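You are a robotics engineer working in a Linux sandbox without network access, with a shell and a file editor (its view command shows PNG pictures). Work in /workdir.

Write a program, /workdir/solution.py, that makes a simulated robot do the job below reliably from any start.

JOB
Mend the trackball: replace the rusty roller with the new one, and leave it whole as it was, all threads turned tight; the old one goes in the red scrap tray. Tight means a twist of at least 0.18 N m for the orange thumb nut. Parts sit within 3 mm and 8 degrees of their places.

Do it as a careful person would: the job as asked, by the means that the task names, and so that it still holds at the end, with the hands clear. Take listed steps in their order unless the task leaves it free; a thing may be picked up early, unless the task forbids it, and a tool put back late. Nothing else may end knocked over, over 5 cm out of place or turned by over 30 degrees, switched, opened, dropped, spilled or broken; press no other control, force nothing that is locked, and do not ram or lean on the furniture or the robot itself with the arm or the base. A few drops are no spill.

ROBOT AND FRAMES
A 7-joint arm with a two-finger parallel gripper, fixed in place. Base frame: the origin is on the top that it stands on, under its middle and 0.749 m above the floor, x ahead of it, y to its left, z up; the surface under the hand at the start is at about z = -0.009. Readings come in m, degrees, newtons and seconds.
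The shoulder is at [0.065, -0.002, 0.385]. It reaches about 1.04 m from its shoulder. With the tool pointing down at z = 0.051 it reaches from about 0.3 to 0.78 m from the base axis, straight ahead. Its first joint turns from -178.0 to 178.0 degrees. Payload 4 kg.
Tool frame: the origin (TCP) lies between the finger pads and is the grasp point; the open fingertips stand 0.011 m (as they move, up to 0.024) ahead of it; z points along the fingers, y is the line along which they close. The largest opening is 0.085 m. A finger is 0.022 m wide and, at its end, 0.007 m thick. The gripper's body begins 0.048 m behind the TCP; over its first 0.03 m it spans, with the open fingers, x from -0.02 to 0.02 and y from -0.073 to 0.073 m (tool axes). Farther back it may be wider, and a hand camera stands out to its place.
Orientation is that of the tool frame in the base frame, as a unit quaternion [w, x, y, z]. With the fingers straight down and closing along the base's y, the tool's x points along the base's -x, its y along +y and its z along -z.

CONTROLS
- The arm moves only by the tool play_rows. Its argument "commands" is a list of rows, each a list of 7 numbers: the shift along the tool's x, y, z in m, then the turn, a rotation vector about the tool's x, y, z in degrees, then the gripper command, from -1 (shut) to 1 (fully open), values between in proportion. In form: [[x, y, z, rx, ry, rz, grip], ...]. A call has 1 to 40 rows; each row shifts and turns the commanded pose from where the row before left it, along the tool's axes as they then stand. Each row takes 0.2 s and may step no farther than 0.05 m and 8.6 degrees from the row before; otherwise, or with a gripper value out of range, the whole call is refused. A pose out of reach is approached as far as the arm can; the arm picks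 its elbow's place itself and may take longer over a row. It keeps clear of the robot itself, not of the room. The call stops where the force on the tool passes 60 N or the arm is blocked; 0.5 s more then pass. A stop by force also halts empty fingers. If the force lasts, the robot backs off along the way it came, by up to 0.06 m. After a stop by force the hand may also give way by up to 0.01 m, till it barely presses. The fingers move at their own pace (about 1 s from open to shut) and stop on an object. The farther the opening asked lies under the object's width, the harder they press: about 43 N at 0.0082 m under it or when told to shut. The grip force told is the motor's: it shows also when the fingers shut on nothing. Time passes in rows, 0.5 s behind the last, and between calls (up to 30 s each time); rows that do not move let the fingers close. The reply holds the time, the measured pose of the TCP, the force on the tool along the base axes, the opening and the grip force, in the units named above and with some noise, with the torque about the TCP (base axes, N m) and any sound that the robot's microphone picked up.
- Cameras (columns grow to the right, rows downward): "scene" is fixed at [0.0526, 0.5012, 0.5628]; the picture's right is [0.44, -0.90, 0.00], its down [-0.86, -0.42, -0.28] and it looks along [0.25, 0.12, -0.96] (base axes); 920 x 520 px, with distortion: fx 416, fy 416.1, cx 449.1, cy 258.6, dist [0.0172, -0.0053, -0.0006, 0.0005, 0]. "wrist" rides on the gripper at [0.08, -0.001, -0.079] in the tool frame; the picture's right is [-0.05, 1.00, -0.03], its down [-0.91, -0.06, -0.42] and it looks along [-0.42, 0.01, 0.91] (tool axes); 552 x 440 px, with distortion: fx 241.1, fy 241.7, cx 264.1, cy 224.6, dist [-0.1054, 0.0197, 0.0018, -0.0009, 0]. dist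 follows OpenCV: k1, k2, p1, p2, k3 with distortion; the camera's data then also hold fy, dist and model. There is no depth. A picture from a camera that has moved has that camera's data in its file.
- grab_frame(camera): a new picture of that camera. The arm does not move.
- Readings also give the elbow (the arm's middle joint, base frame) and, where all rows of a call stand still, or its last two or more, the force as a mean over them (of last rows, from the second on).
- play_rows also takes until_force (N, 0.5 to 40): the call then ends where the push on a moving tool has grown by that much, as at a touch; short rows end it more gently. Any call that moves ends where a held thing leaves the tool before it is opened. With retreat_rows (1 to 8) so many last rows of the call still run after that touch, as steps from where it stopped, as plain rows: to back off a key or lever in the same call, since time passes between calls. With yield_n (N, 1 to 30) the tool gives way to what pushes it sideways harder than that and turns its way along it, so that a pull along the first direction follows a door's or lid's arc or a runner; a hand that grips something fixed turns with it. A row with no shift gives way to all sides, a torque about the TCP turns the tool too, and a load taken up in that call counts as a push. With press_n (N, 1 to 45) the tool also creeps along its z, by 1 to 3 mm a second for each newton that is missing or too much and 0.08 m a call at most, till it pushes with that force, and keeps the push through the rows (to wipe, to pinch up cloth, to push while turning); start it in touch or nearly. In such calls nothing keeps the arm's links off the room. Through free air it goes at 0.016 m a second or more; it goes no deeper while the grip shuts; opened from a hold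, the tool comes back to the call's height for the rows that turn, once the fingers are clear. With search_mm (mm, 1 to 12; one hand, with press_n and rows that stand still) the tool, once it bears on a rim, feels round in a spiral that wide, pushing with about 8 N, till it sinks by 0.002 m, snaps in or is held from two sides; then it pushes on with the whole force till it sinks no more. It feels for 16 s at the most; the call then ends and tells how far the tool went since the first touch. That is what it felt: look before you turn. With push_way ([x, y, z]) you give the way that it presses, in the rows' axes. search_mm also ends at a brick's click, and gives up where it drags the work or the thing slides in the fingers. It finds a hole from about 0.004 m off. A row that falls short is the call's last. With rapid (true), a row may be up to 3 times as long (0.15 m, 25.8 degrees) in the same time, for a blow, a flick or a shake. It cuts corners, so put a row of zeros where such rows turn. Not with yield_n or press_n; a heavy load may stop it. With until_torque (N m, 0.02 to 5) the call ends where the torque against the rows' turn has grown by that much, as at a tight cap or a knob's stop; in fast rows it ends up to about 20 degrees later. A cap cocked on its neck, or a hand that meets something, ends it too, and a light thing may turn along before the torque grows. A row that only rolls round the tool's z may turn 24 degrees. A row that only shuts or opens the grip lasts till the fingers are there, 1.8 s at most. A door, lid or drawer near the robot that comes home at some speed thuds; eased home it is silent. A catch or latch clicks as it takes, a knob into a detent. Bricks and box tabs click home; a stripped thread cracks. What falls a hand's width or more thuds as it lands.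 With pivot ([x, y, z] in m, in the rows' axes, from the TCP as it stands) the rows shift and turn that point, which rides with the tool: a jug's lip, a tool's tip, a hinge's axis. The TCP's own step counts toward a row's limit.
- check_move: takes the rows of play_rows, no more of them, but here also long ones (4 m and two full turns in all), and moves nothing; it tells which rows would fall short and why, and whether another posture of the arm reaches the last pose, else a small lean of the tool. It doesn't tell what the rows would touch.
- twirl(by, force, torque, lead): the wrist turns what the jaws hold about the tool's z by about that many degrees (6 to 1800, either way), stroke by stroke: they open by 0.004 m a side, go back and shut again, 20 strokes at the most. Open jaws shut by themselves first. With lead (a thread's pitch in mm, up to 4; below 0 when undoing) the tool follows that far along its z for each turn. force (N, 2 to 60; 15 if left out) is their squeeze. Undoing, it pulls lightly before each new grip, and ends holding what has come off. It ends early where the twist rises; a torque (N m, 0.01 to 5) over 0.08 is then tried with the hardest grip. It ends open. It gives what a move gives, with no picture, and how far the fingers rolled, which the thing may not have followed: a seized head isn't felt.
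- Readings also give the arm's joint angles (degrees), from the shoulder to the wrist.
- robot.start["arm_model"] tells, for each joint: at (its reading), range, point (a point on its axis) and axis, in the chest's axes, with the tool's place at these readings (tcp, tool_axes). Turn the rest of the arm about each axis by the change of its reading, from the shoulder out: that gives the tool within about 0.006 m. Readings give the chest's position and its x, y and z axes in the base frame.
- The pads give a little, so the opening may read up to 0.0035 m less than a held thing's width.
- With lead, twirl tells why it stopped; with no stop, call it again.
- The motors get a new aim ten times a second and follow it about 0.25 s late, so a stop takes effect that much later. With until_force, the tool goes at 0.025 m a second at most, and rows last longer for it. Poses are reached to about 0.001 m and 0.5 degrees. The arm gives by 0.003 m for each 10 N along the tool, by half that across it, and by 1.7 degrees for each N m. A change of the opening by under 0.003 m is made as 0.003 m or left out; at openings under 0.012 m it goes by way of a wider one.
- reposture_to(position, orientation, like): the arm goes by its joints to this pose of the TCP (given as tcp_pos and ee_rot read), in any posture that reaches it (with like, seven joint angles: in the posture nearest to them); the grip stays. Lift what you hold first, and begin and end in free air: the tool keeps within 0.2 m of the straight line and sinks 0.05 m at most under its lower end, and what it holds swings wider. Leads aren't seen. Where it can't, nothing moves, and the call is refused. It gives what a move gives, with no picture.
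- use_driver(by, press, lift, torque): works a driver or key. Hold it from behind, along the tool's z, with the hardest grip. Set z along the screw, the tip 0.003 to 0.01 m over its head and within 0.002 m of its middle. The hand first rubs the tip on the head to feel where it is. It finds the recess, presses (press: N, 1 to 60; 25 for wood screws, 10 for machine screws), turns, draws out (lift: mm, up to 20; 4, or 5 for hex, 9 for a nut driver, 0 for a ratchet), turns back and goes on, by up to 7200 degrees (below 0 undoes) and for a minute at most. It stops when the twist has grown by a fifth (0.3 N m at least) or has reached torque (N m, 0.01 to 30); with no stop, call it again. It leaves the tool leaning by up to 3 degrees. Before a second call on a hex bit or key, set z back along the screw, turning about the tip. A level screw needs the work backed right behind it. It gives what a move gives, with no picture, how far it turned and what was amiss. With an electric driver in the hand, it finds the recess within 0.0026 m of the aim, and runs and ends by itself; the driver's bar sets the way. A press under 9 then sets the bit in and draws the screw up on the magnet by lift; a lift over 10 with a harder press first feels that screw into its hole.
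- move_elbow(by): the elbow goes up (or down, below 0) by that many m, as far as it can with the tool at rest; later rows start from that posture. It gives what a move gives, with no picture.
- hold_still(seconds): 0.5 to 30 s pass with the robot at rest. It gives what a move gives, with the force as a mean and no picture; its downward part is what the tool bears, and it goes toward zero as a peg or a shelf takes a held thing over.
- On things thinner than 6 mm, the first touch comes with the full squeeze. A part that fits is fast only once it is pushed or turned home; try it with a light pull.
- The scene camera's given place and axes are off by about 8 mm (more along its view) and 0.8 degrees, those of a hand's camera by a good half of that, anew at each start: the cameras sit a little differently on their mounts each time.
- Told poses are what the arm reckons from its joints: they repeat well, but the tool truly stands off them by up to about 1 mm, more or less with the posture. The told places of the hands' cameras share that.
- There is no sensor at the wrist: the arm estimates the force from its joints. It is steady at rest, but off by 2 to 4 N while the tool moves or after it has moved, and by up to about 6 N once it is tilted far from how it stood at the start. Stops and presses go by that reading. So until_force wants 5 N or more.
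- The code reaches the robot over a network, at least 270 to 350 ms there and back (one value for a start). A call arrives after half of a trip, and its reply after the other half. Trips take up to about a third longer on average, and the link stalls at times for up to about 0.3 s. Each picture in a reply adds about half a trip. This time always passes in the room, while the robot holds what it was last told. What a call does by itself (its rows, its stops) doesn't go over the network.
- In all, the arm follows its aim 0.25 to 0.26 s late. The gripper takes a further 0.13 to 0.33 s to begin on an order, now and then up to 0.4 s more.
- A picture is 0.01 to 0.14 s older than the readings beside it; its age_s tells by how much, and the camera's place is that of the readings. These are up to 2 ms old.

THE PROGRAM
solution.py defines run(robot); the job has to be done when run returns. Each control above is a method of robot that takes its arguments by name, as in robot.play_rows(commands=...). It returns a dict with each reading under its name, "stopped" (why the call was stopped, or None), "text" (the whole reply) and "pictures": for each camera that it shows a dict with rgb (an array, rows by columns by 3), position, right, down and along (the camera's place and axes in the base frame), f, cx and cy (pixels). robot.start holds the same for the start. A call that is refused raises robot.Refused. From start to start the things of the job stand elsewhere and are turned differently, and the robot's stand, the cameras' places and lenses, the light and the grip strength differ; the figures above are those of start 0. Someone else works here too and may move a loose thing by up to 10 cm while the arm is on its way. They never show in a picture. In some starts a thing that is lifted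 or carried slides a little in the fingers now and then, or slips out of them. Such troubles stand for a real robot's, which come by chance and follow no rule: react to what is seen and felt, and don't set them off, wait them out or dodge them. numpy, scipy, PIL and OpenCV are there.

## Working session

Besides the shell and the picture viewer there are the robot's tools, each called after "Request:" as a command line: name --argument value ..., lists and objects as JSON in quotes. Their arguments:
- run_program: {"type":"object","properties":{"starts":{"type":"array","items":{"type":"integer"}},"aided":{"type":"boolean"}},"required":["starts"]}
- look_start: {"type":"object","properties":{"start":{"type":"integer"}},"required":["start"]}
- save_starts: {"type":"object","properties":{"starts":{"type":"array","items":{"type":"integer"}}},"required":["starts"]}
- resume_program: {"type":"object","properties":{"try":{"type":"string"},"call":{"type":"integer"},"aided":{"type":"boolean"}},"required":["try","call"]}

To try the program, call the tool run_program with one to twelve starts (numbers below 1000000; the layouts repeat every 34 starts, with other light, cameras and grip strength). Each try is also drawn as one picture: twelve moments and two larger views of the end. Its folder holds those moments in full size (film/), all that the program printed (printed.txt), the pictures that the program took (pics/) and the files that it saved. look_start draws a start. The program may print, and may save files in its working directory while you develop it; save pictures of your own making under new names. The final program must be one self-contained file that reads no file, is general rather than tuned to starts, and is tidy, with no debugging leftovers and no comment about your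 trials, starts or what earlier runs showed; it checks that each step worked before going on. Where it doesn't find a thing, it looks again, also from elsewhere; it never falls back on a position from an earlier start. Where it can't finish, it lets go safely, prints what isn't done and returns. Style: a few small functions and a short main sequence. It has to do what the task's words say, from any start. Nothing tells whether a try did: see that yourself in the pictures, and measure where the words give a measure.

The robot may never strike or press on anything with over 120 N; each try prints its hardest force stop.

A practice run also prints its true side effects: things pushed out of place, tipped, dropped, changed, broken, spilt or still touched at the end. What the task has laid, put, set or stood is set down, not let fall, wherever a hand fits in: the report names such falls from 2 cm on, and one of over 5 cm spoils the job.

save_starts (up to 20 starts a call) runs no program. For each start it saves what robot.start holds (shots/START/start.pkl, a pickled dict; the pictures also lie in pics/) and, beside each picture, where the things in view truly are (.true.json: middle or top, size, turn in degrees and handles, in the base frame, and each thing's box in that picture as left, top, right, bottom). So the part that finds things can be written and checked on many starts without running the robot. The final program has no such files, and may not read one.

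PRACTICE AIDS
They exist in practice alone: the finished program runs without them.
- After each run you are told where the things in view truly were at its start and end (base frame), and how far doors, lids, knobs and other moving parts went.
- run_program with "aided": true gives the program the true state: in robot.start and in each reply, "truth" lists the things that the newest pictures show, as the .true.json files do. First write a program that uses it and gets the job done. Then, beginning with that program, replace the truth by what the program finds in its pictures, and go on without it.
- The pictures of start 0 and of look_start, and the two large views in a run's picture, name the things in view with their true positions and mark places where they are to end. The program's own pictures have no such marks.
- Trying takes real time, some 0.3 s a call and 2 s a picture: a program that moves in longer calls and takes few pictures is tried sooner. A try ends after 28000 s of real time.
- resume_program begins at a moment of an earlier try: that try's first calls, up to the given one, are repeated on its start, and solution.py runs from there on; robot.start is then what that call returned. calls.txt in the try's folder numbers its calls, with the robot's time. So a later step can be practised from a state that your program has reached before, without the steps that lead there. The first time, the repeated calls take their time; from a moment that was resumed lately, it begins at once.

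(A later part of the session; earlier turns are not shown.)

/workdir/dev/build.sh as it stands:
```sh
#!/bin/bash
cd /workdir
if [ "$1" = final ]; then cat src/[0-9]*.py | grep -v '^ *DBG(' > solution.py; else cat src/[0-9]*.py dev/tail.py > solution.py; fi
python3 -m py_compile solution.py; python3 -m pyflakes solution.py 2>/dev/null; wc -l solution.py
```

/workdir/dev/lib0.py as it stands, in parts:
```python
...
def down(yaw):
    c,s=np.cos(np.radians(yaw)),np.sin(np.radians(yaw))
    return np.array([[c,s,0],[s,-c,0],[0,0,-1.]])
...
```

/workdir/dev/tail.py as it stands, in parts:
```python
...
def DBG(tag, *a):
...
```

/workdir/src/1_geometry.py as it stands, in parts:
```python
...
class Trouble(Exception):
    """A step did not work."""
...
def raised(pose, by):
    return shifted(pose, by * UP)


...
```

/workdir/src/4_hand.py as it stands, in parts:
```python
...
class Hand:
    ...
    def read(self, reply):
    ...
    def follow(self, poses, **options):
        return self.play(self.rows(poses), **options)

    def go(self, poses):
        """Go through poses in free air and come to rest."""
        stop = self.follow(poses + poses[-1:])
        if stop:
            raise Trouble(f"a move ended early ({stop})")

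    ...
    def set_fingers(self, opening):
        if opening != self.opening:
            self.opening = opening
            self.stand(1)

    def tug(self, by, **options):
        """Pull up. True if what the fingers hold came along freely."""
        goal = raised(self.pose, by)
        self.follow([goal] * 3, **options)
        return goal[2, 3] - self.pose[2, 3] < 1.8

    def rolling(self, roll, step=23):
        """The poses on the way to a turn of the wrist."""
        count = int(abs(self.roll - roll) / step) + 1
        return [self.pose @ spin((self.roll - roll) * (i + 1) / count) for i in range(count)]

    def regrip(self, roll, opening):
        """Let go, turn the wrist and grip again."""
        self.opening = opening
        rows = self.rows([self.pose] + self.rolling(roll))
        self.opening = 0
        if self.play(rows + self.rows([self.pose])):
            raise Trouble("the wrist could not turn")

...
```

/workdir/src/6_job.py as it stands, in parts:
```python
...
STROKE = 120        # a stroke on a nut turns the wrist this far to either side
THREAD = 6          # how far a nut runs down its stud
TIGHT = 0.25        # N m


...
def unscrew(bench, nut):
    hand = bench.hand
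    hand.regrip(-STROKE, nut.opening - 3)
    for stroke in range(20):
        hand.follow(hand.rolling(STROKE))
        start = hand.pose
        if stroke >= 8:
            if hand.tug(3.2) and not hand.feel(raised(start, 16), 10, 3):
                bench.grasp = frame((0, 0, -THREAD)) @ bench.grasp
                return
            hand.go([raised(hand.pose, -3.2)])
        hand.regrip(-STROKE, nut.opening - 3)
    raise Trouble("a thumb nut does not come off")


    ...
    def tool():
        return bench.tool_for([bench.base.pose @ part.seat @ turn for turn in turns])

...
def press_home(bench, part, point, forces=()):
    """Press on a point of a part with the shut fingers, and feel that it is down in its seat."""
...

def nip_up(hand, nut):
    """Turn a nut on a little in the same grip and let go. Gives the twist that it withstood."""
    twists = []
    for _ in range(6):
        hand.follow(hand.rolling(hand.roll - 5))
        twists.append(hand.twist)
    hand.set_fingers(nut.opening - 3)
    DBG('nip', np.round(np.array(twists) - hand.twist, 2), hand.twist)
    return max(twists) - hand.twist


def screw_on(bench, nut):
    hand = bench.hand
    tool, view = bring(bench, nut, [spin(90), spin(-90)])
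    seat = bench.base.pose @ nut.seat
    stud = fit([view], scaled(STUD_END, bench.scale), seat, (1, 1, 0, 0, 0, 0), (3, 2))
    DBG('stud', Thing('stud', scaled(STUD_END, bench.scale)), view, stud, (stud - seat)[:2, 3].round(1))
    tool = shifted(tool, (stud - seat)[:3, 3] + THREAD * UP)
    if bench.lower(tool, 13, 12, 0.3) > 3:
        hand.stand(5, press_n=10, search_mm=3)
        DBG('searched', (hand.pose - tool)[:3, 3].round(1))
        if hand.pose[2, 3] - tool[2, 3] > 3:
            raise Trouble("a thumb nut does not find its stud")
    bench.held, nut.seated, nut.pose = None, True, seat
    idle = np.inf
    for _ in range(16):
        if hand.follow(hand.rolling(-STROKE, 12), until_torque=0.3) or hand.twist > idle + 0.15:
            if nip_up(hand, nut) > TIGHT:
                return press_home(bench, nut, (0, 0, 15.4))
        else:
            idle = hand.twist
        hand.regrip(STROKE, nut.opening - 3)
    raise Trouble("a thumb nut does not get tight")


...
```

```bash
cd /workdir && for s in 4 29; do echo == $s; sed -n '/STEP screw_on/,$p' runs/019_start$s/log.txt | grep -E '  #|screw_on<|nip_up' | grep -vE 'handiest|look<|travel|settle|rise|take<|lift_out' | sed -E 's/play<//; s/<attempt.* ([0-9]+) (\{| \[)/ \1 \2/; s/; the commanded.*//; s/ j \[.*, (-?[0-9]+)\]/ j7 \1/' | cut -c1-170; done
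```

```text
== 4
  # 261 STEP screw_on thumb nut 
  # 264 spot thumb nut 1.0 at [412.2, 90.2, 0.6] y80 err [-0.8, -0.8, -0.4] dy-55 tilt0
  # 271 spot trackball 0.91 at [545.9, 240.1, 61.6] y-169 err [0.9, 0.1, 30.6] dy0 tilt0
  # 272 grasp thumb nut [0.  0.  0.7] [-0.  0. -0.] 0.52 0.48 at [487.4, 228.4, 123.4] y101 err [0.4, -0.6, -0.6] dy-55 tilt1
  # 273 stud stud [-1.1  0.5] at [487.2, 229.4, 67.2] y11
278 t648 feel<lower<screw_on 10 {'until_force': 12} [486.7, 230.0, 87.6] F [0.4, 0.3, 1.5] T -0.19 w24.8 j7 -84 stopped in row 10: the force on the tool changed by as muc
  # 278 lower thumb nut [-0.5  0.6 -1. ] 
279 t649 screw_on 3 {'until_torque': 0.3} [487.2, 230.1, 87.5] F [-1.1, -0.8, 1.5] T -0.1 w24.8 j7 -104
280 t655 regrip<screw_on 13  [487.2, 228.9, 87.6] F [-1.3, -1.8, 1.9] T -0.22 w24.8 j7 70
281 t661 screw_on 20 {'until_torque': 0.3} [487.0, 229.5, 86.9] F [-1.0, -2.2, 1.0] T -0.13 w24.8 j7 -123
282 t668 regrip<screw_on 13  [487.5, 229.2, 87.6] F [-2.2, -2.2, 0.6] T -0.19 w24.8 j7 66
283 t674 screw_on 21 {'until_torque': 0.3} [487.0, 230.0, 86.8] F [-2.3, 1.0, 1.0] T -0.1 w24.3 j7 -143
284 t680 regrip<screw_on 13  [486.9, 229.4, 87.6] F [-2.8, -1.7, 0.7] T -0.09 w24.3 j7 66
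285 t685 screw_on 20 {'until_torque': 0.3} [487.3, 229.9, 87.5] F [-0.9, -3.2, 0.4] T -0.12 w24.3 j7 -138
286 t692 regrip<screw_on 13  [487.6, 229.2, 87.8] F [-1.0, -0.3, 1.0] T -0.06 w24.3 j7 67
287 t697 screw_on 20 {'until_torque': 0.3} [486.6, 231.1, 87.5] F [-2.5, 1.1, 0.3] T -0.01 w24.3 j7 -140
288 t703 regrip<screw_on 13  [487.5, 229.4, 87.7] F [-0.5, 0.2, 0.7] T -0.05 w24.3 j7 66
289 t708 screw_on 20 {'until_torque': 0.3} [487.1, 230.3, 87.6] F [-2.8, 1.3, -0.2] T -0.21 w24.3 j7 -136
290 t714 regrip<screw_on 13  [487.0, 229.4, 87.0] F [-1.5, -0.8, 1.4] T -0.18 w24.3 j7 67
291 t721 screw_on 21 {'until_torque': 0.3} [487.7, 230.5, 87.5] F [-2.1, 0.6, 0.3] T -0.27 w24.3 j7 -138
292 t727 regrip<screw_on 13  [487.2, 230.0, 87.5] F [0.2, 0.8, 0.9] T -0.16 w24.3 j7 66
293 t733 screw_on 20 {'until_torque': 0.3} [487.2, 230.1, 87.0] F [-1.7, -0.3, 0.1] T -0.16 w24.3 j7 -142
294 t740 regrip<screw_on 13  [487.5, 230.0, 87.8] F [0.1, -0.9, 1.4] T -0.16 w24.3 j7 66
295 t745 screw_on 21 {'until_torque': 0.3} [487.2, 230.2, 87.3] F [0.1, -0.8, 1.1] T -0.19 w24.3 j7 -126 stopped in row 20: the torque grew by the amount asked
296 t746 nip_up<screw_on 1  [487.0, 230.5, 87.2] F [-0.4, 0.8, 0.4] T 0.15 w24.3 j7 -129
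297 t747 nip_up<screw_on 1  [486.6, 231.3, 87.0] F [0.2, 0.7, -1.0] T 0.21 w24.3 j7 -133
298 t748 nip_up<screw_on 1  [486.7, 231.7, 87.0] F [-1.0, 2.5, -0.3] T 0.13 w24.3 j7 -136
299 t749 nip_up<screw_on 1  [487.2, 231.4, 87.1] F [-0.4, 2.8, -0.1] T 0.12 w24.3 j7 -140
300 t750 nip_up<screw_on 1  [487.0, 231.4, 87.0] F [1.4, 2.7, 0.0] T 0.16 w24.3 j7 -143
301 t751 nip_up<screw_on 1  [487.6, 230.5, 87.1] F [2.2, 2.0, 0.7] T 0.12 w24.3 j7 -147
302 t752 set_fingers<nip_up<screw_on 1  [487.3, 230.4, 87.1] F [-0.03, 0.86, 0.6] T -0.15 w35.2 j7 -147
  # 302 nip [0.3  0.36 0.28 0.27 0.31 0.27] -0.15 
307 t764 feel<press_home<screw_on 10 {'until_force': 8} [488.0, 228.9, 94.7] F [-0.2, -0.1, 1.8] T -0.2 w0.0 j7 -60 stopped in row 10: the force on the tool changed by as
  # 307 touch thumb nut [-0.3  0.  -0.5] 
  # 308 STEP screw_on thumb nut 
  # 311 spot thumb nut 1.0 at [683.0, 142.6, 0.6] y57 err [-0.0, -0.4, -0.4] dy-62 tilt0
  # 318 spot trackball 0.97 at [546.2, 232.4, 61.6] y-178 err [0.2, 0.4, 30.6] dy-0 tilt0
  # 319 grasp thumb nut [-0.  -0.  -0.5] [ 0.  0. -0.] 0.45 0.48 at [602.9, 250.2, 122.8] y-79 err [-0.1, 0.2, -0.2] dy-62 tilt1
  # 320 stud stud [ 0.5 -1. ] at [605.3, 233.0, 67.2] y2
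325 t799 feel<lower<screw_on 10 {'until_force': 12} [604.8, 233.5, 87.4] F [-4.8, -1.0, 8.7] T -0.12 w24.3 j7 -118
  # 325 lower thumb nut [-0.7  0.9 -1.1] 
326 t800 screw_on 2 {'until_torque': 0.3} [604.8, 233.5, 87.4] F [-5.1, 0.1, 9.4] T -0.16 w24.3 j7 -139
327 t808 regrip<screw_on 13  [605.2, 233.2, 83.0] F [1.1, 0.0, 1.2] T -0.16 w24.3 j7 81
328 t814 screw_on 21 {'until_torque': 0.3} [604.9, 232.9, 82.9] F [0.2, 0.2, 0.0] T -0.14 w24.3 j7 -141
329 t822 regrip<screw_on 13  [604.9, 232.9, 84.0] F [0.0, -0.4, 1.9] T -0.02 w24.3 j7 80
330 t827 screw_on 21 {'until_torque': 0.3} [605.3, 232.4, 83.2] F [0.3, -0.2, 1.5] T -0.01 w24.3 j7 -142
331 t834 regrip<screw_on 13  [604.5, 233.0, 82.9] F [-0.1, 0.3, 0.9] T -0.13 w24.3 j7 80
332 t840 screw_on 21 {'until_torque': 0.3} [605.4, 232.1, 82.4] F [-0.4, 1.4, 0.5] T -0.17 w24.3 j7 -143
333 t847 regrip<screw_on 13  [606.0, 232.6, 83.8] F [0.8, 0.6, 1.8] T -0.28 w24.3 j7 80
334 t850 screw_on 20 {'until_torque': 0.3} [605.4, 232.7, 83.7] F [-0.3, 1.0, 0.8] T -0.12 w24.3 j7 0 stopped in row 8: the torque grew by the amount asked
335 t852 nip_up<screw_on 1  [605.4, 232.7, 83.6] F [-1.1, 0.6, 3.8] T -0.18 w24.3 j7 -4
336 t853 nip_up<screw_on 1  [605.3, 232.8, 83.6] F [-1.0, 0.3, 3.8] T -0.1 w24.3 j7 -9
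337 t854 nip_up<screw_on 1  [605.3, 232.8, 83.6] F [-1.5, 0.8, 4.2] T -0.11 w24.3 j7 -13
338 t855 nip_up<screw_on 1  [605.3, 232.8, 83.6] F [-1.6, -0.7, 3.6] T -0.11 w24.3 j7 -17
339 t856 nip_up<screw_on 1  [605.3, 232.9, 83.6] F [-1.1, -0.1, 3.8] T -0.06 w24.3 j7 -22
340 t857 nip_up<screw_on 1  [605.2, 232.9, 83.5] F [-1.3, -0.3, 3.1] T -0.11 w24.3 j7 -27
341 t858 set_fingers<nip_up<screw_on 1  [605.1, 232.6, 82.4] F [-1.04, -0.48, 1.24] T -0.18 w35.2 j7 -27
  # 341 nip [0.   0.08 0.07 0.07 0.12 0.07] -0.18 
342 t863 regrip<screw_on 8  [605.2, 232.5, 82.2] F [-1.9, -0.2, 0.0] T -0.16 w24.3 j7 82
343 t869 screw_on 21 {'until_torque': 0.3} [605.3, 232.7, 81.6] F [0.1, -0.5, -0.5] T -0.28 w24.3 j7 -132
344 t877 regrip<screw_on 13  [605.2, 232.9, 83.8] F [-1.5, 0.1, 3.2] T -0.17 w24.8 j7 82
345 t882 screw_on 20 {'until_torque': 0.3} [605.3, 232.2, 83.1] F [-1.6, -2.2, 3.3] T -0.21 w24.3 j7 -130
346 t889 regrip<screw_on 13  [604.5, 231.7, 82.4] F [-3.5, -2.9, 1.1] T -0.19 w24.3 j7 82
347 t895 screw_on 21 {'until_torque': 0.3} [604.5, 233.0, 82.0] F [-1.8, -0.5, 0.7] T -0.11 w24.3 j7 -136
348 t902 regrip<screw_on 13  [605.4, 232.6, 83.0] F [-0.3, -1.3, 1.0] T -0.1 w24.3 j7 81
349 t907 screw_on 21 {'until_torque': 0.3} [604.9, 234.3, 82.2] F [-0.1, 2.0, 0.9] T -0.25 w24.3 j7 -138
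350 t914 regrip<screw_on 13  [603.9, 232.2, 82.2] F [-1.9, -1.4, 0.7] T -0.07 w24.3 j7 81
351 t920 screw_on 21 {'until_torque': 0.3} [606.6, 232.8, 82.1] F [3.6, 0.0, -0.3] T -0.33 w24.3 j7 -104 stopped in row 18: the torque grew by the amount asked
352 t921 nip_up<screw_on 1  [603.4, 234.0, 82.0] F [-2.6, -1.5, 1.7] T 0.28 w24.3 j7 -107
353 t922 nip_up<screw_on 1  [603.4, 234.5, 81.9] F [-3.7, -1.1, 1.0] T 0.07 w24.3 j7 -111
354 t923 nip_up<screw_on 1  [603.3, 235.4, 81.8] F [-1.8, 1.9, 0.9] T 0.2 w24.3 j7 -115
355 t924 nip_up<screw_on 1  [603.4, 235.7, 81.8] F [-2.7, 1.4, 0.1] T 0.28 w24.8 j7 -119
356 t925 nip_up<screw_on 1  [604.3, 233.9, 82.0] F [-2.8, 0.6, 0.5] T 0.2 w24.8 j7 -125
357 t926 nip_up<screw_on 1  [604.3, 234.4, 81.9] F [-2.2, 1.0, 2.1] T 0.31 w24.8 j7 -128
358 t927 set_fingers<nip_up<screw_on 1  [604.8, 233.4, 81.9] F [-0.68, 0.29, 0.47] T -0.04 w35.5 j7 -129
  # 358 nip [0.32 0.11 0.24 0.32 0.24 0.35] -0.04 
363 t938 feel<press_home<screw_on 10 {'until_force': 8} [605.1, 234.5, 94.9] F [0.1, -0.4, 0.2] T -0.15 w0.0 j7 -52 stopped in row 10: the force on the tool changed by as
  # 363 touch thumb nut [ 0.3  0.4 -0.3] 
== 29
  # 253 STEP screw_on thumb nut 
  # 256 spot thumb nut 1.0 at [314.7, 331.1, -2.0] y56 err [-0.3, -0.9, 0.0] dy-106 tilt0
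  # 264 spot trackball 0.98 at [446.1, 269.2, 61.6] y-98 err [0.1, 1.2, 31.6] dy-1 tilt0
  # 265 grasp thumb nut [0.  0.  0.1] [-0.  0.  0.] 0.31 0.31 at [437.6, 207.2, 120.3] y-7 err [-0.4, 0.2, 0.3] dy-105 tilt0
  # 266 stud stud [ 0.7 -1. ] at [438.7, 207.5, 67.5] y82
271 t650 feel<lower<screw_on 10 {'until_force': 12} [437.9, 207.3, 88.2] F [-0.3, 0.6, 2.2] T -0.03 w26.5 j7 -32 stopped in row 10: the force on the tool changed by as mu
  # 271 lower thumb nut [-0.7 -0.3 -0.7] 
272 t653 screw_on 6 {'until_torque': 0.3} [438.6, 207.6, 88.2] F [2.9, -1.6, 0.9] T 0.0 w26.5 j7 -81
273 t659 regrip<screw_on 13  [438.7, 206.9, 88.4] F [-0.8, -3.2, 1.3] T 0.02 w26.5 j7 82
274 t664 screw_on 21 {'until_torque': 0.3} [438.4, 206.2, 87.6] F [1.1, -4.5, 0.0] T 0.06 w26.5 j7 -82
275 t670 regrip<screw_on 13  [438.6, 206.5, 88.5] F [-1.0, -2.6, 1.7] T -0.07 w26.5 j7 83
276 t676 screw_on 21 {'until_torque': 0.3} [438.4, 206.0, 88.0] F [-0.6, -3.2, 1.8] T 0.16 w26.5 j7 -82
277 t681 regrip<screw_on 13  [438.4, 206.4, 88.6] F [-2.2, -2.2, 1.4] T 0.02 w26.5 j7 82
278 t686 screw_on 20 {'until_torque': 0.3} [438.8, 206.4, 87.9] F [-0.8, -5.2, 1.8] T 0.02 w26.5 j7 -81
279 t693 regrip<screw_on 13  [438.7, 206.4, 87.9] F [-0.2, -3.5, 1.6] T 0.06 w26.5 j7 81
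280 t698 screw_on 21 {'until_torque': 0.3} [438.7, 206.6, 87.1] F [-1.5, -6.6, 1.8] T -0.06 w26.5 j7 -84
281 t704 regrip<screw_on 13  [438.6, 206.4, 88.4] F [-0.8, -5.0, 2.7] T 0.04 w26.5 j7 79
282 t709 screw_on 20 {'until_torque': 0.3} [438.7, 206.6, 87.7] F [0.2, -3.3, 0.6] T -0.09 w26.5 j7 -85
283 t715 regrip<screw_on 13  [438.3, 206.5, 88.6] F [-2.7, -3.8, 1.0] T -0.03 w26.5 j7 76
284 t720 screw_on 21 {'until_torque': 0.3} [438.6, 206.2, 88.1] F [0.0, -5.7, 3.4] T -0.02 w26.5 j7 -88
285 t726 regrip<screw_on 13  [438.5, 206.5, 88.3] F [-1.7, -3.0, 0.9] T -0.04 w26.5 j7 70
286 t731 screw_on 21 {'until_torque': 0.3} [438.9, 206.3, 87.6] F [0.5, -5.3, 0.3] T 0.01 w26.5 j7 -97
287 t737 regrip<screw_on 13  [438.9, 206.4, 87.8] F [-0.1, -1.5, -0.4] T -0.04 w26.5 j7 64
288 t741 screw_on 21 {'until_torque': 0.3} [439.1, 207.3, 87.4] F [1.3, -0.1, 1.3] T -0.36 w26.5 j7 -66 stopped in row 15: the torque grew by the amount asked
289 t742 nip_up<screw_on 1  [438.8, 206.3, 87.4] F [-3.2, -1.4, 1.7] T 0.18 w26.5 j7 -69
290 t743 nip_up<screw_on 1  [438.0, 206.3, 87.2] F [1.0, -0.8, 1.0] T -0.06 w26.5 j7 -72
291 t744 nip_up<screw_on 1  [437.2, 206.1, 87.2] F [-3.9, -4.3, 0.4] T 0.12 w26.5 j7 -76
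292 t745 nip_up<screw_on 1  [436.3, 206.7, 87.1] F [-6.6, -5.9, 4.0] T 0.27 w26.5 j7 -79
293 t746 nip_up<screw_on 1  [435.9, 207.4, 87.2] F [-5.3, -1.9, 3.8] T 0.16 w26.5 j7 -82
294 t747 nip_up<screw_on 1  [435.8, 207.5, 87.0] F [-4.7, -0.5, 2.0] T 0.6 w26.5 j7 -85
295 t749 set_fingers<nip_up<screw_on 1  [438.4, 206.9, 87.5] F [-1.91, -0.83, 0.2] T -0.09 w36.1 j7 -85
  # 295 nip [0.27 0.03 0.21 0.36 0.25 0.69] -0.09 
300 t761 feel<press_home<screw_on 10 {'until_force': 8} [438.3, 208.8, 95.1] F [0.5, 1.0, 1.5] T 0.06 w0.0 j7 8 stopped in row 10: the force on the tool changed by as muc
  # 300 touch thumb nut [ 0.3  0.3 -0.5] 
  # 301 STEP screw_on thumb nut 
  # 304 spot thumb nut 1.0 at [313.4, 265.2, -2.0] y-17 err [-0.6, 0.2, 0.0] dy-93 tilt0
  # 314 spot trackball 0.97 at [449.8, 267.7, 61.6] y-102 err [0.8, 0.7, 31.6] dy-0 tilt0
  # 315 grasp thumb nut [-0.  -0.   0.9] [0. 0. 0.] 0.37 0.51 at [453.4, 329.0, 120.5] y-7 err [-0.6, -1.0, -1.5] dy-92 tilt1
  # 316 stud stud [-0.3  0.2] at [462.4, 327.7, 67.5] y78
321 t796 feel<lower<screw_on 10 {'until_force': 12} [462.8, 328.5, 95.8] F [0.1, -0.4, 2.2] T -0.02 w25.5 j7 -33 stopped in row 8: the force on the tool changed by as muc
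  # 321 lower thumb nut [0.5 0.8 7.3] 
322 t802 screw_on 5 {'press_n': 10, 'search_mm': 3} [460.1, 326.3, 87.5] F [-0.01, -0.5, 8.33] T 0.06 w25.5 j7 -34 the tool went since the first touch: [-0.0028, -0.0021,
  # 322 searched [-2.2 -1.4 -1. ] 
323 t805 screw_on 10 {'until_torque': 0.3} [460.7, 327.2, 87.4] F [1.9, -0.5, 1.1] T -0.11 w25.5 j7 -118
324 t812 regrip<screw_on 13  [460.0, 326.7, 87.3] F [0.5, 0.7, 1.4] T -0.12 w25.5 j7 71
325 t817 screw_on 21 {'until_torque': 0.3} [460.7, 325.9, 86.6] F [0.6, -1.8, 1.6] T -0.07 w25.5 j7 -139
326 t824 regrip<screw_on 13  [460.3, 326.7, 87.7] F [0.3, -0.1, 0.6] T -0.04 w25.5 j7 70
327 t829 screw_on 21 {'until_torque': 0.3} [460.7, 326.3, 87.0] F [-0.6, 0.0, 1.0] T -0.01 w25.5 j7 -141
328 t836 regrip<screw_on 13  [460.0, 326.8, 87.8] F [-1.3, -0.4, 1.4] T 0.02 w25.5 j7 70
329 t841 screw_on 20 {'until_torque': 0.3} [460.5, 326.3, 87.3] F [-0.6, 2.4, 3.5] T -0.09 w25.5 j7 -137
330 t847 regrip<screw_on 13  [460.0, 326.7, 87.8] F [-0.3, -0.7, 0.9] T -0.1 w25.5 j7 70
331 t852 screw_on 21 {'until_torque': 0.3} [460.3, 326.5, 87.1] F [1.1, 1.8, 0.9] T -0.2 w25.5 j7 -139
332 t859 regrip<screw_on 13  [460.3, 326.8, 87.4] F [-0.9, 0.4, 0.3] T -0.01 w25.5 j7 70
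333 t865 screw_on 21 {'until_torque': 0.3} [460.3, 327.0, 86.7] F [0.0, -0.6, 1.2] T -0.19 w25.5 j7 -144
334 t871 regrip<screw_on 13  [460.2, 327.1, 88.2] F [-0.3, 1.1, -0.1] T -0.04 w25.5 j7 69
335 t876 screw_on 21 {'until_torque': 0.3} [460.7, 327.3, 87.7] F [2.0, 1.0, 0.9] T -0.02 w25.5 j7 -146
336 t877 nip_up<screw_on 1  [460.6, 327.2, 87.8] F [2.8, 3.4, 1.4] T 0.03 w25.5 j7 -150
337 t878 nip_up<screw_on 1  [460.7, 327.1, 87.7] F [2.0, 3.4, -0.9] T -0.04 w25.5 j7 -154
338 t879 nip_up<screw_on 1  [460.7, 327.0, 87.5] F [-0.5, 0.1, -1.5] T -0.03 w25.5 j7 -158
339 t880 nip_up<screw_on 1  [460.8, 326.9, 87.5] F [1.8, 1.8, 0.2] T 0.0 w25.5 j7 -160
340 t882 nip_up<screw_on 1  [460.9, 326.9, 87.4] F [0.3, 2.1, 0.7] T 0.02 w25.5 j7 -160
341 t883 nip_up<screw_on 1  [460.7, 327.0, 87.4] F [0.8, 2.0, 2.8] T -0.01 w25.5 j7 -161
342 t885 set_fingers<nip_up<screw_on 1  [459.8, 326.4, 87.0] F [0.19, -0.2, 1.21] T 0.01 w36.3 j7 -162
  # 342 nip [ 0.02 -0.05 -0.04 -0.01  0.01 -0.02] 0.01 
343 t892 regrip<screw_on 14  [460.4, 326.6, 87.9] F [-1.5, -0.8, 0.2] T -0.18 w25.5 j7 69
344 t898 screw_on 21 {'until_torque': 0.3} [460.1, 327.0, 87.2] F [0.4, 2.4, 1.8] T -0.11 w25.5 j7 -144
345 t905 regrip<screw_on 13  [460.2, 326.8, 87.7] F [-0.6, 0.4, 2.3] T 0.0 w25.5 j7 69
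346 t908 screw_on 21 {'until_torque': 0.3} [460.0, 326.9, 87.4] F [-2.8, -1.2, 0.9] T -0.36 w25.5 j7 -25 stopped in row 11: the torque grew by the amount asked
347 t909 nip_up<screw_on 1  [460.5, 327.2, 87.4] F [0.5, -2.9, 1.8] T 0.51 w25.5 j7 -29
348 t910 nip_up<screw_on 1  [460.5, 326.8, 87.4] F [0.9, 0.4, 1.2] T 0.62 w25.5 j7 -33
349 t911 nip_up<screw_on 1  [460.6, 326.4, 87.4] F [-2.1, -3.5, -0.1] T 0.05 w25.5 j7 -38
350 t912 nip_up<screw_on 1  [460.5, 325.4, 87.3] F [-0.7, -2.5, -0.1] T 0.6 w25.5 j7 -42
351 t913 nip_up<screw_on 1  [460.9, 325.2, 87.3] F [-1.5, -4.9, -1.0] T 0.32 w25.5 j7 -47
352 t914 nip_up<screw_on 1  [460.9, 325.0, 87.2] F [0.1, -6.0, -0.2] T 0.39 w25.5 j7 -51
353 t917 set_fingers<nip_up<screw_on 1  [461.3, 325.6, 87.3] F [-0.98, -1.27, -0.13] T 0.01 w36.3 j7 -51
  # 353 nip [0.5  0.61 0.04 0.59 0.31 0.38] 0.01 
358 t927 feel<press_home<screw_on 11 {'until_force': 8} [462.5, 327.1, 95.1] F [0.2, -1.5, 2.1] T -0.05 w0.0 j7 -7 stopped in row 11: the force on the tool changed by as 
  # 358 touch thumb nut [-0.2 -0.4 -0.5] 
```

```bash
cd /workdir && grep -l -i twirl runs/0{04,05,06,07,08,09,10,11,12,13,14,15}_start0/calls.txt; grep -h -i twirl runs/0{04,05,06,07,08,09,10,11,12,13,14,15}_start0/calls.txt | sort | uniq | cut -c1-200 | head; grep -h -i -E 'twirl|rolled' runs/0{04,05,06,07,08,09,10,11,12,13,14,15}_start0/printed.txt | cut -c1-400 | head -12; for s in 21 30; do grep -E '# [0-9]+ (nip|stud|lower thumb|searched|touch|lower cover|rust|spot trackball)' runs/019_start$s/log.txt | cut -c5-110; done
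```

```text
runs/005_start0/calls.txt
runs/006_start0/calls.txt
runs/007_start0/calls.txt
runs/008_start0/calls.txt
runs/009_start0/calls.txt
runs/010_start0/calls.txt
runs/011_start0/calls.txt
runs/012_start0/calls.txt
runs/013_start0/calls.txt
runs/014_start0/calls.txt
runs/015_start0/calls.txt
25 65.5 s twirl
26 138.2 s twirl
27 209.4 s twirl
29 229.6 s twirl
334 805.4 s twirl
fingers rolled: -360.0
---  t: 138.2 | tcp_pos: [0.1541, 0.5387, 0.0885] | wrist_force: [0.6, -0.7, -0.2] | mean force: [0.66, -0.66, -0.23] | wrist_torque: [0.08, 0.14, -0.11] | gripper_width: 0.0392 | grasp_force: 0.2 | joint angles: [53.3, 66.9, -52.3, 83.4, 57.1, 58.8, 160.9] | fingers rolled: -790.0 | strokes: 5 None
dict_keys(['stopped', 'text', 't', 'tcp_pos', 'ee_rot', 'wrist_force', 'mean force', 'wrist_torque', 'gripper_width', 'grasp_force', 'joint angles', 'elbow', 'chest position', 'chest axes', 'fingers rolled', 'strokes', 'truth', 'pictures'])
---  t: 209.4 | tcp_pos: [0.1538, 0.5388, 0.0903] | wrist_force: [1.1, -0.4, 0.1] | mean force: [1.07, -0.45, 0.11] | wrist_torque: [0.08, 0.19, -0.03] | gripper_width: 0.0392 | grasp_force: 0.2 | joint angles: [53.6, 66.7, -52.5, 83.7, 58.1, 59.1, 159.7] | fingers rolled: -720.0 | strokes: 5 None
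---  t: 229.6 | tcp_pos: [0.1535, 0.5391, 0.0959] | wrist_force: [0.0, 0.1, -2.5] | wrist_torque: [0.13, 0.09, -0.11] | gripper_width: 0.0264 | grasp_force: 42.6 | joint angles: [53.4, 66.2, -52.9, 83.8, 57.8, 59.5, 159.8] | fingers rolled: -180.0 | strokes: 2 | stopped: it has come off its thread and is still held it has come off its thread and is still held
--- rolled t: 268.3 | tcp_pos: [0.092, 0.645, 0.0829] | wrist_force: [-0.5, -2.3, 1.7] | wrist_torque: [-0.03, -0.02, -0.15] | gripper_width: 0.0256 | grasp_force: 42.9 | joint angles: [67.6, 77.1, -57.7, 56.2, 59.9, 72.1, 95.2] None
--- rolled t: 284.9 | tcp_pos: [0.0921, 0.6449, 0.0832] | wrist_force: [0.7, -2.9, 2.9] | wrist_torque: [0.15, 0.13, -0.04] | gripper_width: 0.026 | grasp_force: 43.0 | joint angles: [71.0, 72.6, -44.3, 56.3, 46.6, 66.4, 100.1] None
--- rolled t: 301.4 | tcp_pos: [0.0924, 0.6448, 0.085] | wrist_force: [-0.6, -4.6, 1.8] | wrist_torque: [-0.03, 0.14, -0.1] | gripper_width: 0.0264 | grasp_force: 42.7 | joint angles: [71.6, 71.5, -41.6, 56.8, 43.9, 65.1, 101.2] None
--- rolled t: 317.9 | tcp_pos: [0.0914, 0.6445, 0.0848] | wrist_force: [-2.4, -2.6, 2.2] | wrist_torque: [0.27, 0.16, -0.1] | gripper_width: 0.0256 | grasp_force: 42.6 | joint angles: [69.2, 74.2, -50.4, 56.8, 52.8, 68.6, 97.4] None
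--- rolled t: 334.2 | tcp_pos: [0.0916, 0.6446, 0.0856] | wrist_force: [0.2, -0.8, -1.2] | wrist_torque: [0.02, 0.17, -0.06] | gripper_width: 0.026 | grasp_force: 42.6 | joint angles: [67.7, 76.4, -56.7, 56.6, 58.9, 71.5, 95.1] None
--- rolled t: 351.5 | tcp_pos: [0.0917, 0.6446, 0.0862] | wrist_force: [0.0, -2.5, 2.2] | wrist_torque: [-0.01, 0.05, -0.04] | gripper_width: 0.026 | grasp_force: 43.0 | joint angles: [69.7, 73.5, -48.7, 56.7, 51.1, 68.0, 98.1] None
--- rolled t: 368.0 | tcp_pos: [0.0917, 0.6447, 0.0873] | wrist_force: [-1.3, -3.2, -1.1] | wrist_torque: [0.21, 0.17, -0.11] | gripper_width: 0.0256 | grasp_force: 42.9 | joint angles: [71.0, 71.9, -44.0, 56.9, 46.5, 66.1, 99.8] None
54 lower thumb nut [0.2 0.4 3.1] 
93 lower thumb nut [0.1 0.3 3.4] 
110 lower cover [ 0.5 -0.3  0.3] 
114 spot trackball 0.77 at [339.4, 288.4, -0.7] y64 err [0.4, 0.4, -28.7] dy-0 tilt0
130 spot trackball 0.79 at [339.3, 288.3, -0.7] y64 err [0.3, 0.3, -28.7] dy-0 tilt0
130 rust [0.99 0.11] 
176 spot trackball 0.84 at [338.9, 287.8, -0.7] y64 err [-1.1, -0.2, -28.7] dy-0 tilt0
188 touch new roller [-0.1  0.8  0.2] 
200 spot trackball 0.82 at [339.0, 287.6, -0.7] y64 err [-1.0, -0.4, -28.7] dy-0 tilt0
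214 touch sensor [0.9 0.9 1.6] 
229 spot trackball 0.82 at [339.3, 288.6, -0.7] y64 err [-0.7, 0.6, -28.7] dy-0 tilt0
240 touch ball [0.1 0.4 0.1] 
251 spot trackball 0.85 at [339.4, 288.1, -0.7] y64 err [-0.6, 0.1, -28.7] dy-0 tilt0
258 lower cover [ 0.5  0.2 -0.2] 
265 touch cover [-0.   0.7  0.4] 
276 spot trackball 0.94 at [339.7, 288.0, 57.6] y64 err [-0.3, -0.0, 29.6] dy-0 tilt0
278 stud stud [ 0.1 -0.7] at [315.1, 236.6, 63.1] y64
280 lower thumb nut [0.5 0.3 5. ] 
281 searched [-1.9  1.9 -1.6] 
309 nip [-0.23  0.29  0.12  0.2   0.28  0.48] 0.29 
314 touch thumb nut [0.8 0.2 0. ] 
327 spot trackball 0.98 at [339.6, 287.9, 57.6] y64 err [0.6, -0.1, 29.6] dy1 tilt0
329 stud stud [ 0.2 -0.6] at [365.0, 337.9, 63.1] y64
331 lower thumb nut [0.2 0.4 6.1] 
332 searched [-2.7  2.2 -0.6] 
342 nip [0.   0.05 0.08 0.02 0.24 0.15] -0.02 
353 nip [-0.07 -0.08 -0.06 -0.12 -0.12  0.01] 0.19 
370 nip [ 0.03 -0.06 -0.03 -0.01 -0.05  0.01] 0.07 
381 nip [ 0.02  0.06  0.09 -0.07 -0.04 -0.01] 0.17 
392 nip [0.07 0.06 0.04 0.   0.06 0.  ] 0.12 
401 nip [0.05 0.29 0.33 0.37 0.35 0.37] 0.25 
406 touch thumb nut [-0.4 -0.   0.1] 
58 lower thumb nut [-0.2  0.4  2.6] 
102 lower thumb nut [-0.2 -1.   4.7] 
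117 lower cover [ 0.3 -1.2 -0. ] 
121 spot trackball 0.77 at [43.6, -629.9, 6.4] y86 err [-0.4, -0.9, -31.6] dy0 tilt0
139 spot trackball 0.79 at [43.6, -629.8, 6.4] y86 err [-0.4, -0.8, -31.6] dy0 tilt0
139 rust [0.79 0.05] 
186 spot trackball 0.81 at [43.5, -629.7, 6.4] y87 err [-0.5, -0.7, -31.6] dy-0 tilt0
199 touch new roller [ 0.  -0.3 -0. ] 
213 spot trackball 0.84 at [43.6, -629.6, 6.4] y87 err [-0.4, -0.6, -31.6] dy0 tilt0
219 searched [0.4 3.8 1.3] 
226 touch sensor [-0.1 -0.   1.5] 
241 spot trackball 0.79 at [43.5, -630.0, 6.4] y87 err [-0.5, -1.0, -31.6] dy0 tilt0
252 touch ball [-0.  -1.   0.1] 
263 spot trackball 0.77 at [43.5, -629.3, 6.4] y87 err [-0.5, -0.3, -31.6] dy0 tilt0
268 lower cover [ 0.6 -0.  -0.2] 
275 touch cover [-0.1 -0.4 -0.1] 
287 spot trackball 0.99 at [43.7, -630.4, 69.6] y87 err [-0.3, -1.4, 31.6] dy-0 tilt0
289 stud stud [0.9 1.1] at [47.9, -568.3, 75.5] y-93
291 lower thumb nut [-0.5  0.8  1.1] 
319 nip [-0.29  0.35  0.43  0.06  0.59  0.26] -0.02 
324 touch thumb nut [-0.1 -0.  -0.3] 
336 spot trackball 0.94 at [44.0, -629.6, 69.6] y85 err [0.0, -1.6, 31.6] dy-0 tilt0
338 stud stud [1.  0.4] at [39.6, -690.0, 75.5] y-95
342 lower thumb nut [-1.5  0.7  1. ] 
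366 nip [ 0.08  0.03  0.06  0.01 -0.05  0.04] -0.07 
379 nip [-0.15  0.5   0.22  0.63  0.26  0.31] -0.01 
384 touch thumb nut [ 0.1 -0.7 -0.3] 
```

```bash
cd /workdir && python3 - <<'E'
p='src/6_job.py'; s=open(p).read()
s=s.replace('''TIGHT = 0.25        # N m
''','''PUSH = 5            # the arm is sprung down by this much, so that the trackball doesn't turn along
TIGHT = 0.2         # N m
''')
s=s.replace('''    hand.regrip(-STROKE, nut.opening - 3)
    for stroke in range(20):
''','''    hand.regrip(-STROKE, nut.opening - 3)
    hand.spring(-PUSH)
    hand.follow(hand.rolling(60 - STROKE, 6))
    hand.spring(PUSH)
    for stroke in range(20):
''')
a=s.index("def nip_up"); b=s.index("def screw_on")
s=s[:a]+'''def tighten(hand, nut):
    """Turn a nut on by a stroke, slowly at the end, and let go. Gives the twist that it withstood."""
    hand.regrip(STROKE, nut.opening - 3)
    grip = hand.pose
    hand.spring(-PUSH)
    if hand.follow(hand.rolling(20 - STROKE, 12), until_torque=0.3):
        hand.spring(-PUSH)
    twists = []
    for _ in range(5):
        hand.follow(hand.rolling(hand.roll - 4))
        twists.append(hand.twist)
    DBG('push', hand.force, (hand.pose - grip)[:3, 3].round(1), round(hand.roll))
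    hand.spring(min(PUSH, PUSH + hand.pose[2, 3] - grip[2, 3]))
    hand.set_fingers(nut.opening - 3)
    twist = np.mean(twists[1:]) - hand.twist
    DBG('nip', round(twist, 2), np.round(np.array(twists) - hand.twist, 2), hand.twist)
    hand.spring(grip[2, 3] - hand.pose[2, 3] - 0.3)
    return twist


'''+s[b:]
a=s.index("    idle = np.inf"); b=s.index('    raise Trouble("a thumb nut does not get tight")')
s=s[:a]+'''    hand.follow(hand.rolling(-STROKE, 12))
    height = hand.pose[2, 3]
    hand.set_fingers(nut.opening - 3)
    hand.spring(height - hand.pose[2, 3])
    twists = [0]
    for _ in range(20):
        twists.append(tighten(hand, nut))
        if min(twists[-2:]) > TIGHT:
            return press_home(bench, nut, (0, 0, 15.4))
'''+s[b:]
open(p,'w').write(s)
p='src/4_hand.py'; s=open(p).read()
s=s.replace('''    def tug(self''','''    def spring(self, by):
        """Shift the arm's aim up or down. While the fingers hold something fixed, the arm flexes."""
        self.follow([raised(self.pose, by)])

    def tug(self''')
open(p,'w').write(s)
E
grep -n "hand.spring(grip" src/6_job.py
```

```text
213:    hand.spring(grip[2, 3] - hand.pose[2, 3] - 0.3)
```

```bash
cd /workdir && python3 - <<'E'
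p='src/6_job.py'; s=open(p).read()
s=s.replace('''def tighten(hand, nut):''','''def tighten(hand, nut, height):''')
s=s.replace('''    hand.regrip(STROKE, nut.opening - 3)
    grip = hand.pose
''','''    hand.spring(height - hand.pose[2, 3])
    hand.regrip(STROKE, nut.opening - 3)
''')
s=s.replace("(hand.pose - grip)[:3, 3].round(1), round(hand.roll))","round(hand.pose[2, 3] - height, 1), round(hand.roll))")
s=s.replace('''    hand.spring(min(PUSH, PUSH + hand.pose[2, 3] - grip[2, 3]))
''','')
s=s.replace('''    hand.spring(grip[2, 3] - hand.pose[2, 3] - 0.3)
''','')
s=s.replace('''    height = hand.pose[2, 3]
    hand.set_fingers(nut.opening - 3)
    hand.spring(height - hand.pose[2, 3])
''','''    hand.set_fingers(nut.opening - 3)
''')
s=s.replace("tighten(hand, nut))","tighten(hand, nut, tool[2, 3] - 2))")
open(p,'w').write(s)
E
sed -n '/^def tighten/,/^def attempt/p' src/6_job.py; dev/build.sh
```

```text
def tighten(hand, nut, height):
    """Turn a nut on by a stroke, slowly at the end, and let go. Gives the twist that it withstood."""
    hand.spring(height - hand.pose[2, 3])
    hand.regrip(STROKE, nut.opening - 3)
    hand.spring(-PUSH)
    if hand.follow(hand.rolling(20 - STROKE, 12), until_torque=0.3):
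        hand.spring(-PUSH)
    twists = []
    for _ in range(5):
        hand.follow(hand.rolling(hand.roll - 4))
        twists.append(hand.twist)
    DBG('push', hand.force, round(hand.pose[2, 3] - height, 1), round(hand.roll))
    hand.set_fingers(nut.opening - 3)
    twist = np.mean(twists[1:]) - hand.twist
    DBG('nip', round(twist, 2), np.round(np.array(twists) - hand.twist, 2), hand.twist)
    return twist


def screw_on(bench, nut):
    hand = bench.hand
    tool, view = bring(bench, nut, [spin(90), spin(-90)])
    seat = bench.base.pose @ nut.seat
    stud = fit([view], scaled(STUD_END, bench.scale), seat, (1, 1, 0, 0, 0, 0), (3, 2))
    DBG('stud', Thing('stud', scaled(STUD_END, bench.scale)), view, stud, (stud - seat)[:2, 3].round(1))
    tool = shifted(tool, (stud - seat)[:3, 3] + THREAD * UP)
    if bench.lower(tool, 13, 12, 0.3) > 3:
        hand.stand(5, press_n=10, search_mm=3)
        DBG('searched', (hand.pose - tool)[:3, 3].round(1))
        if hand.pose[2, 3] - tool[2, 3] > 3:
            raise Trouble("a thumb nut does not find its stud")
    bench.held, nut.seated, nut.pose = None, True, seat
    hand.follow(hand.rolling(-STROKE, 12))
    hand.set_fingers(nut.opening - 3)
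    twists = [0]
    for _ in range(20):
        twists.append(tighten(hand, nut, tool[2, 3] - 2))
        if min(twists[-2:]) > TIGHT:
            return press_home(bench, nut, (0, 0, 15.4))
    raise Trouble("a thumb nut does not get tight")


def attempt(step, bench, *arguments):
1172 solution.py
```

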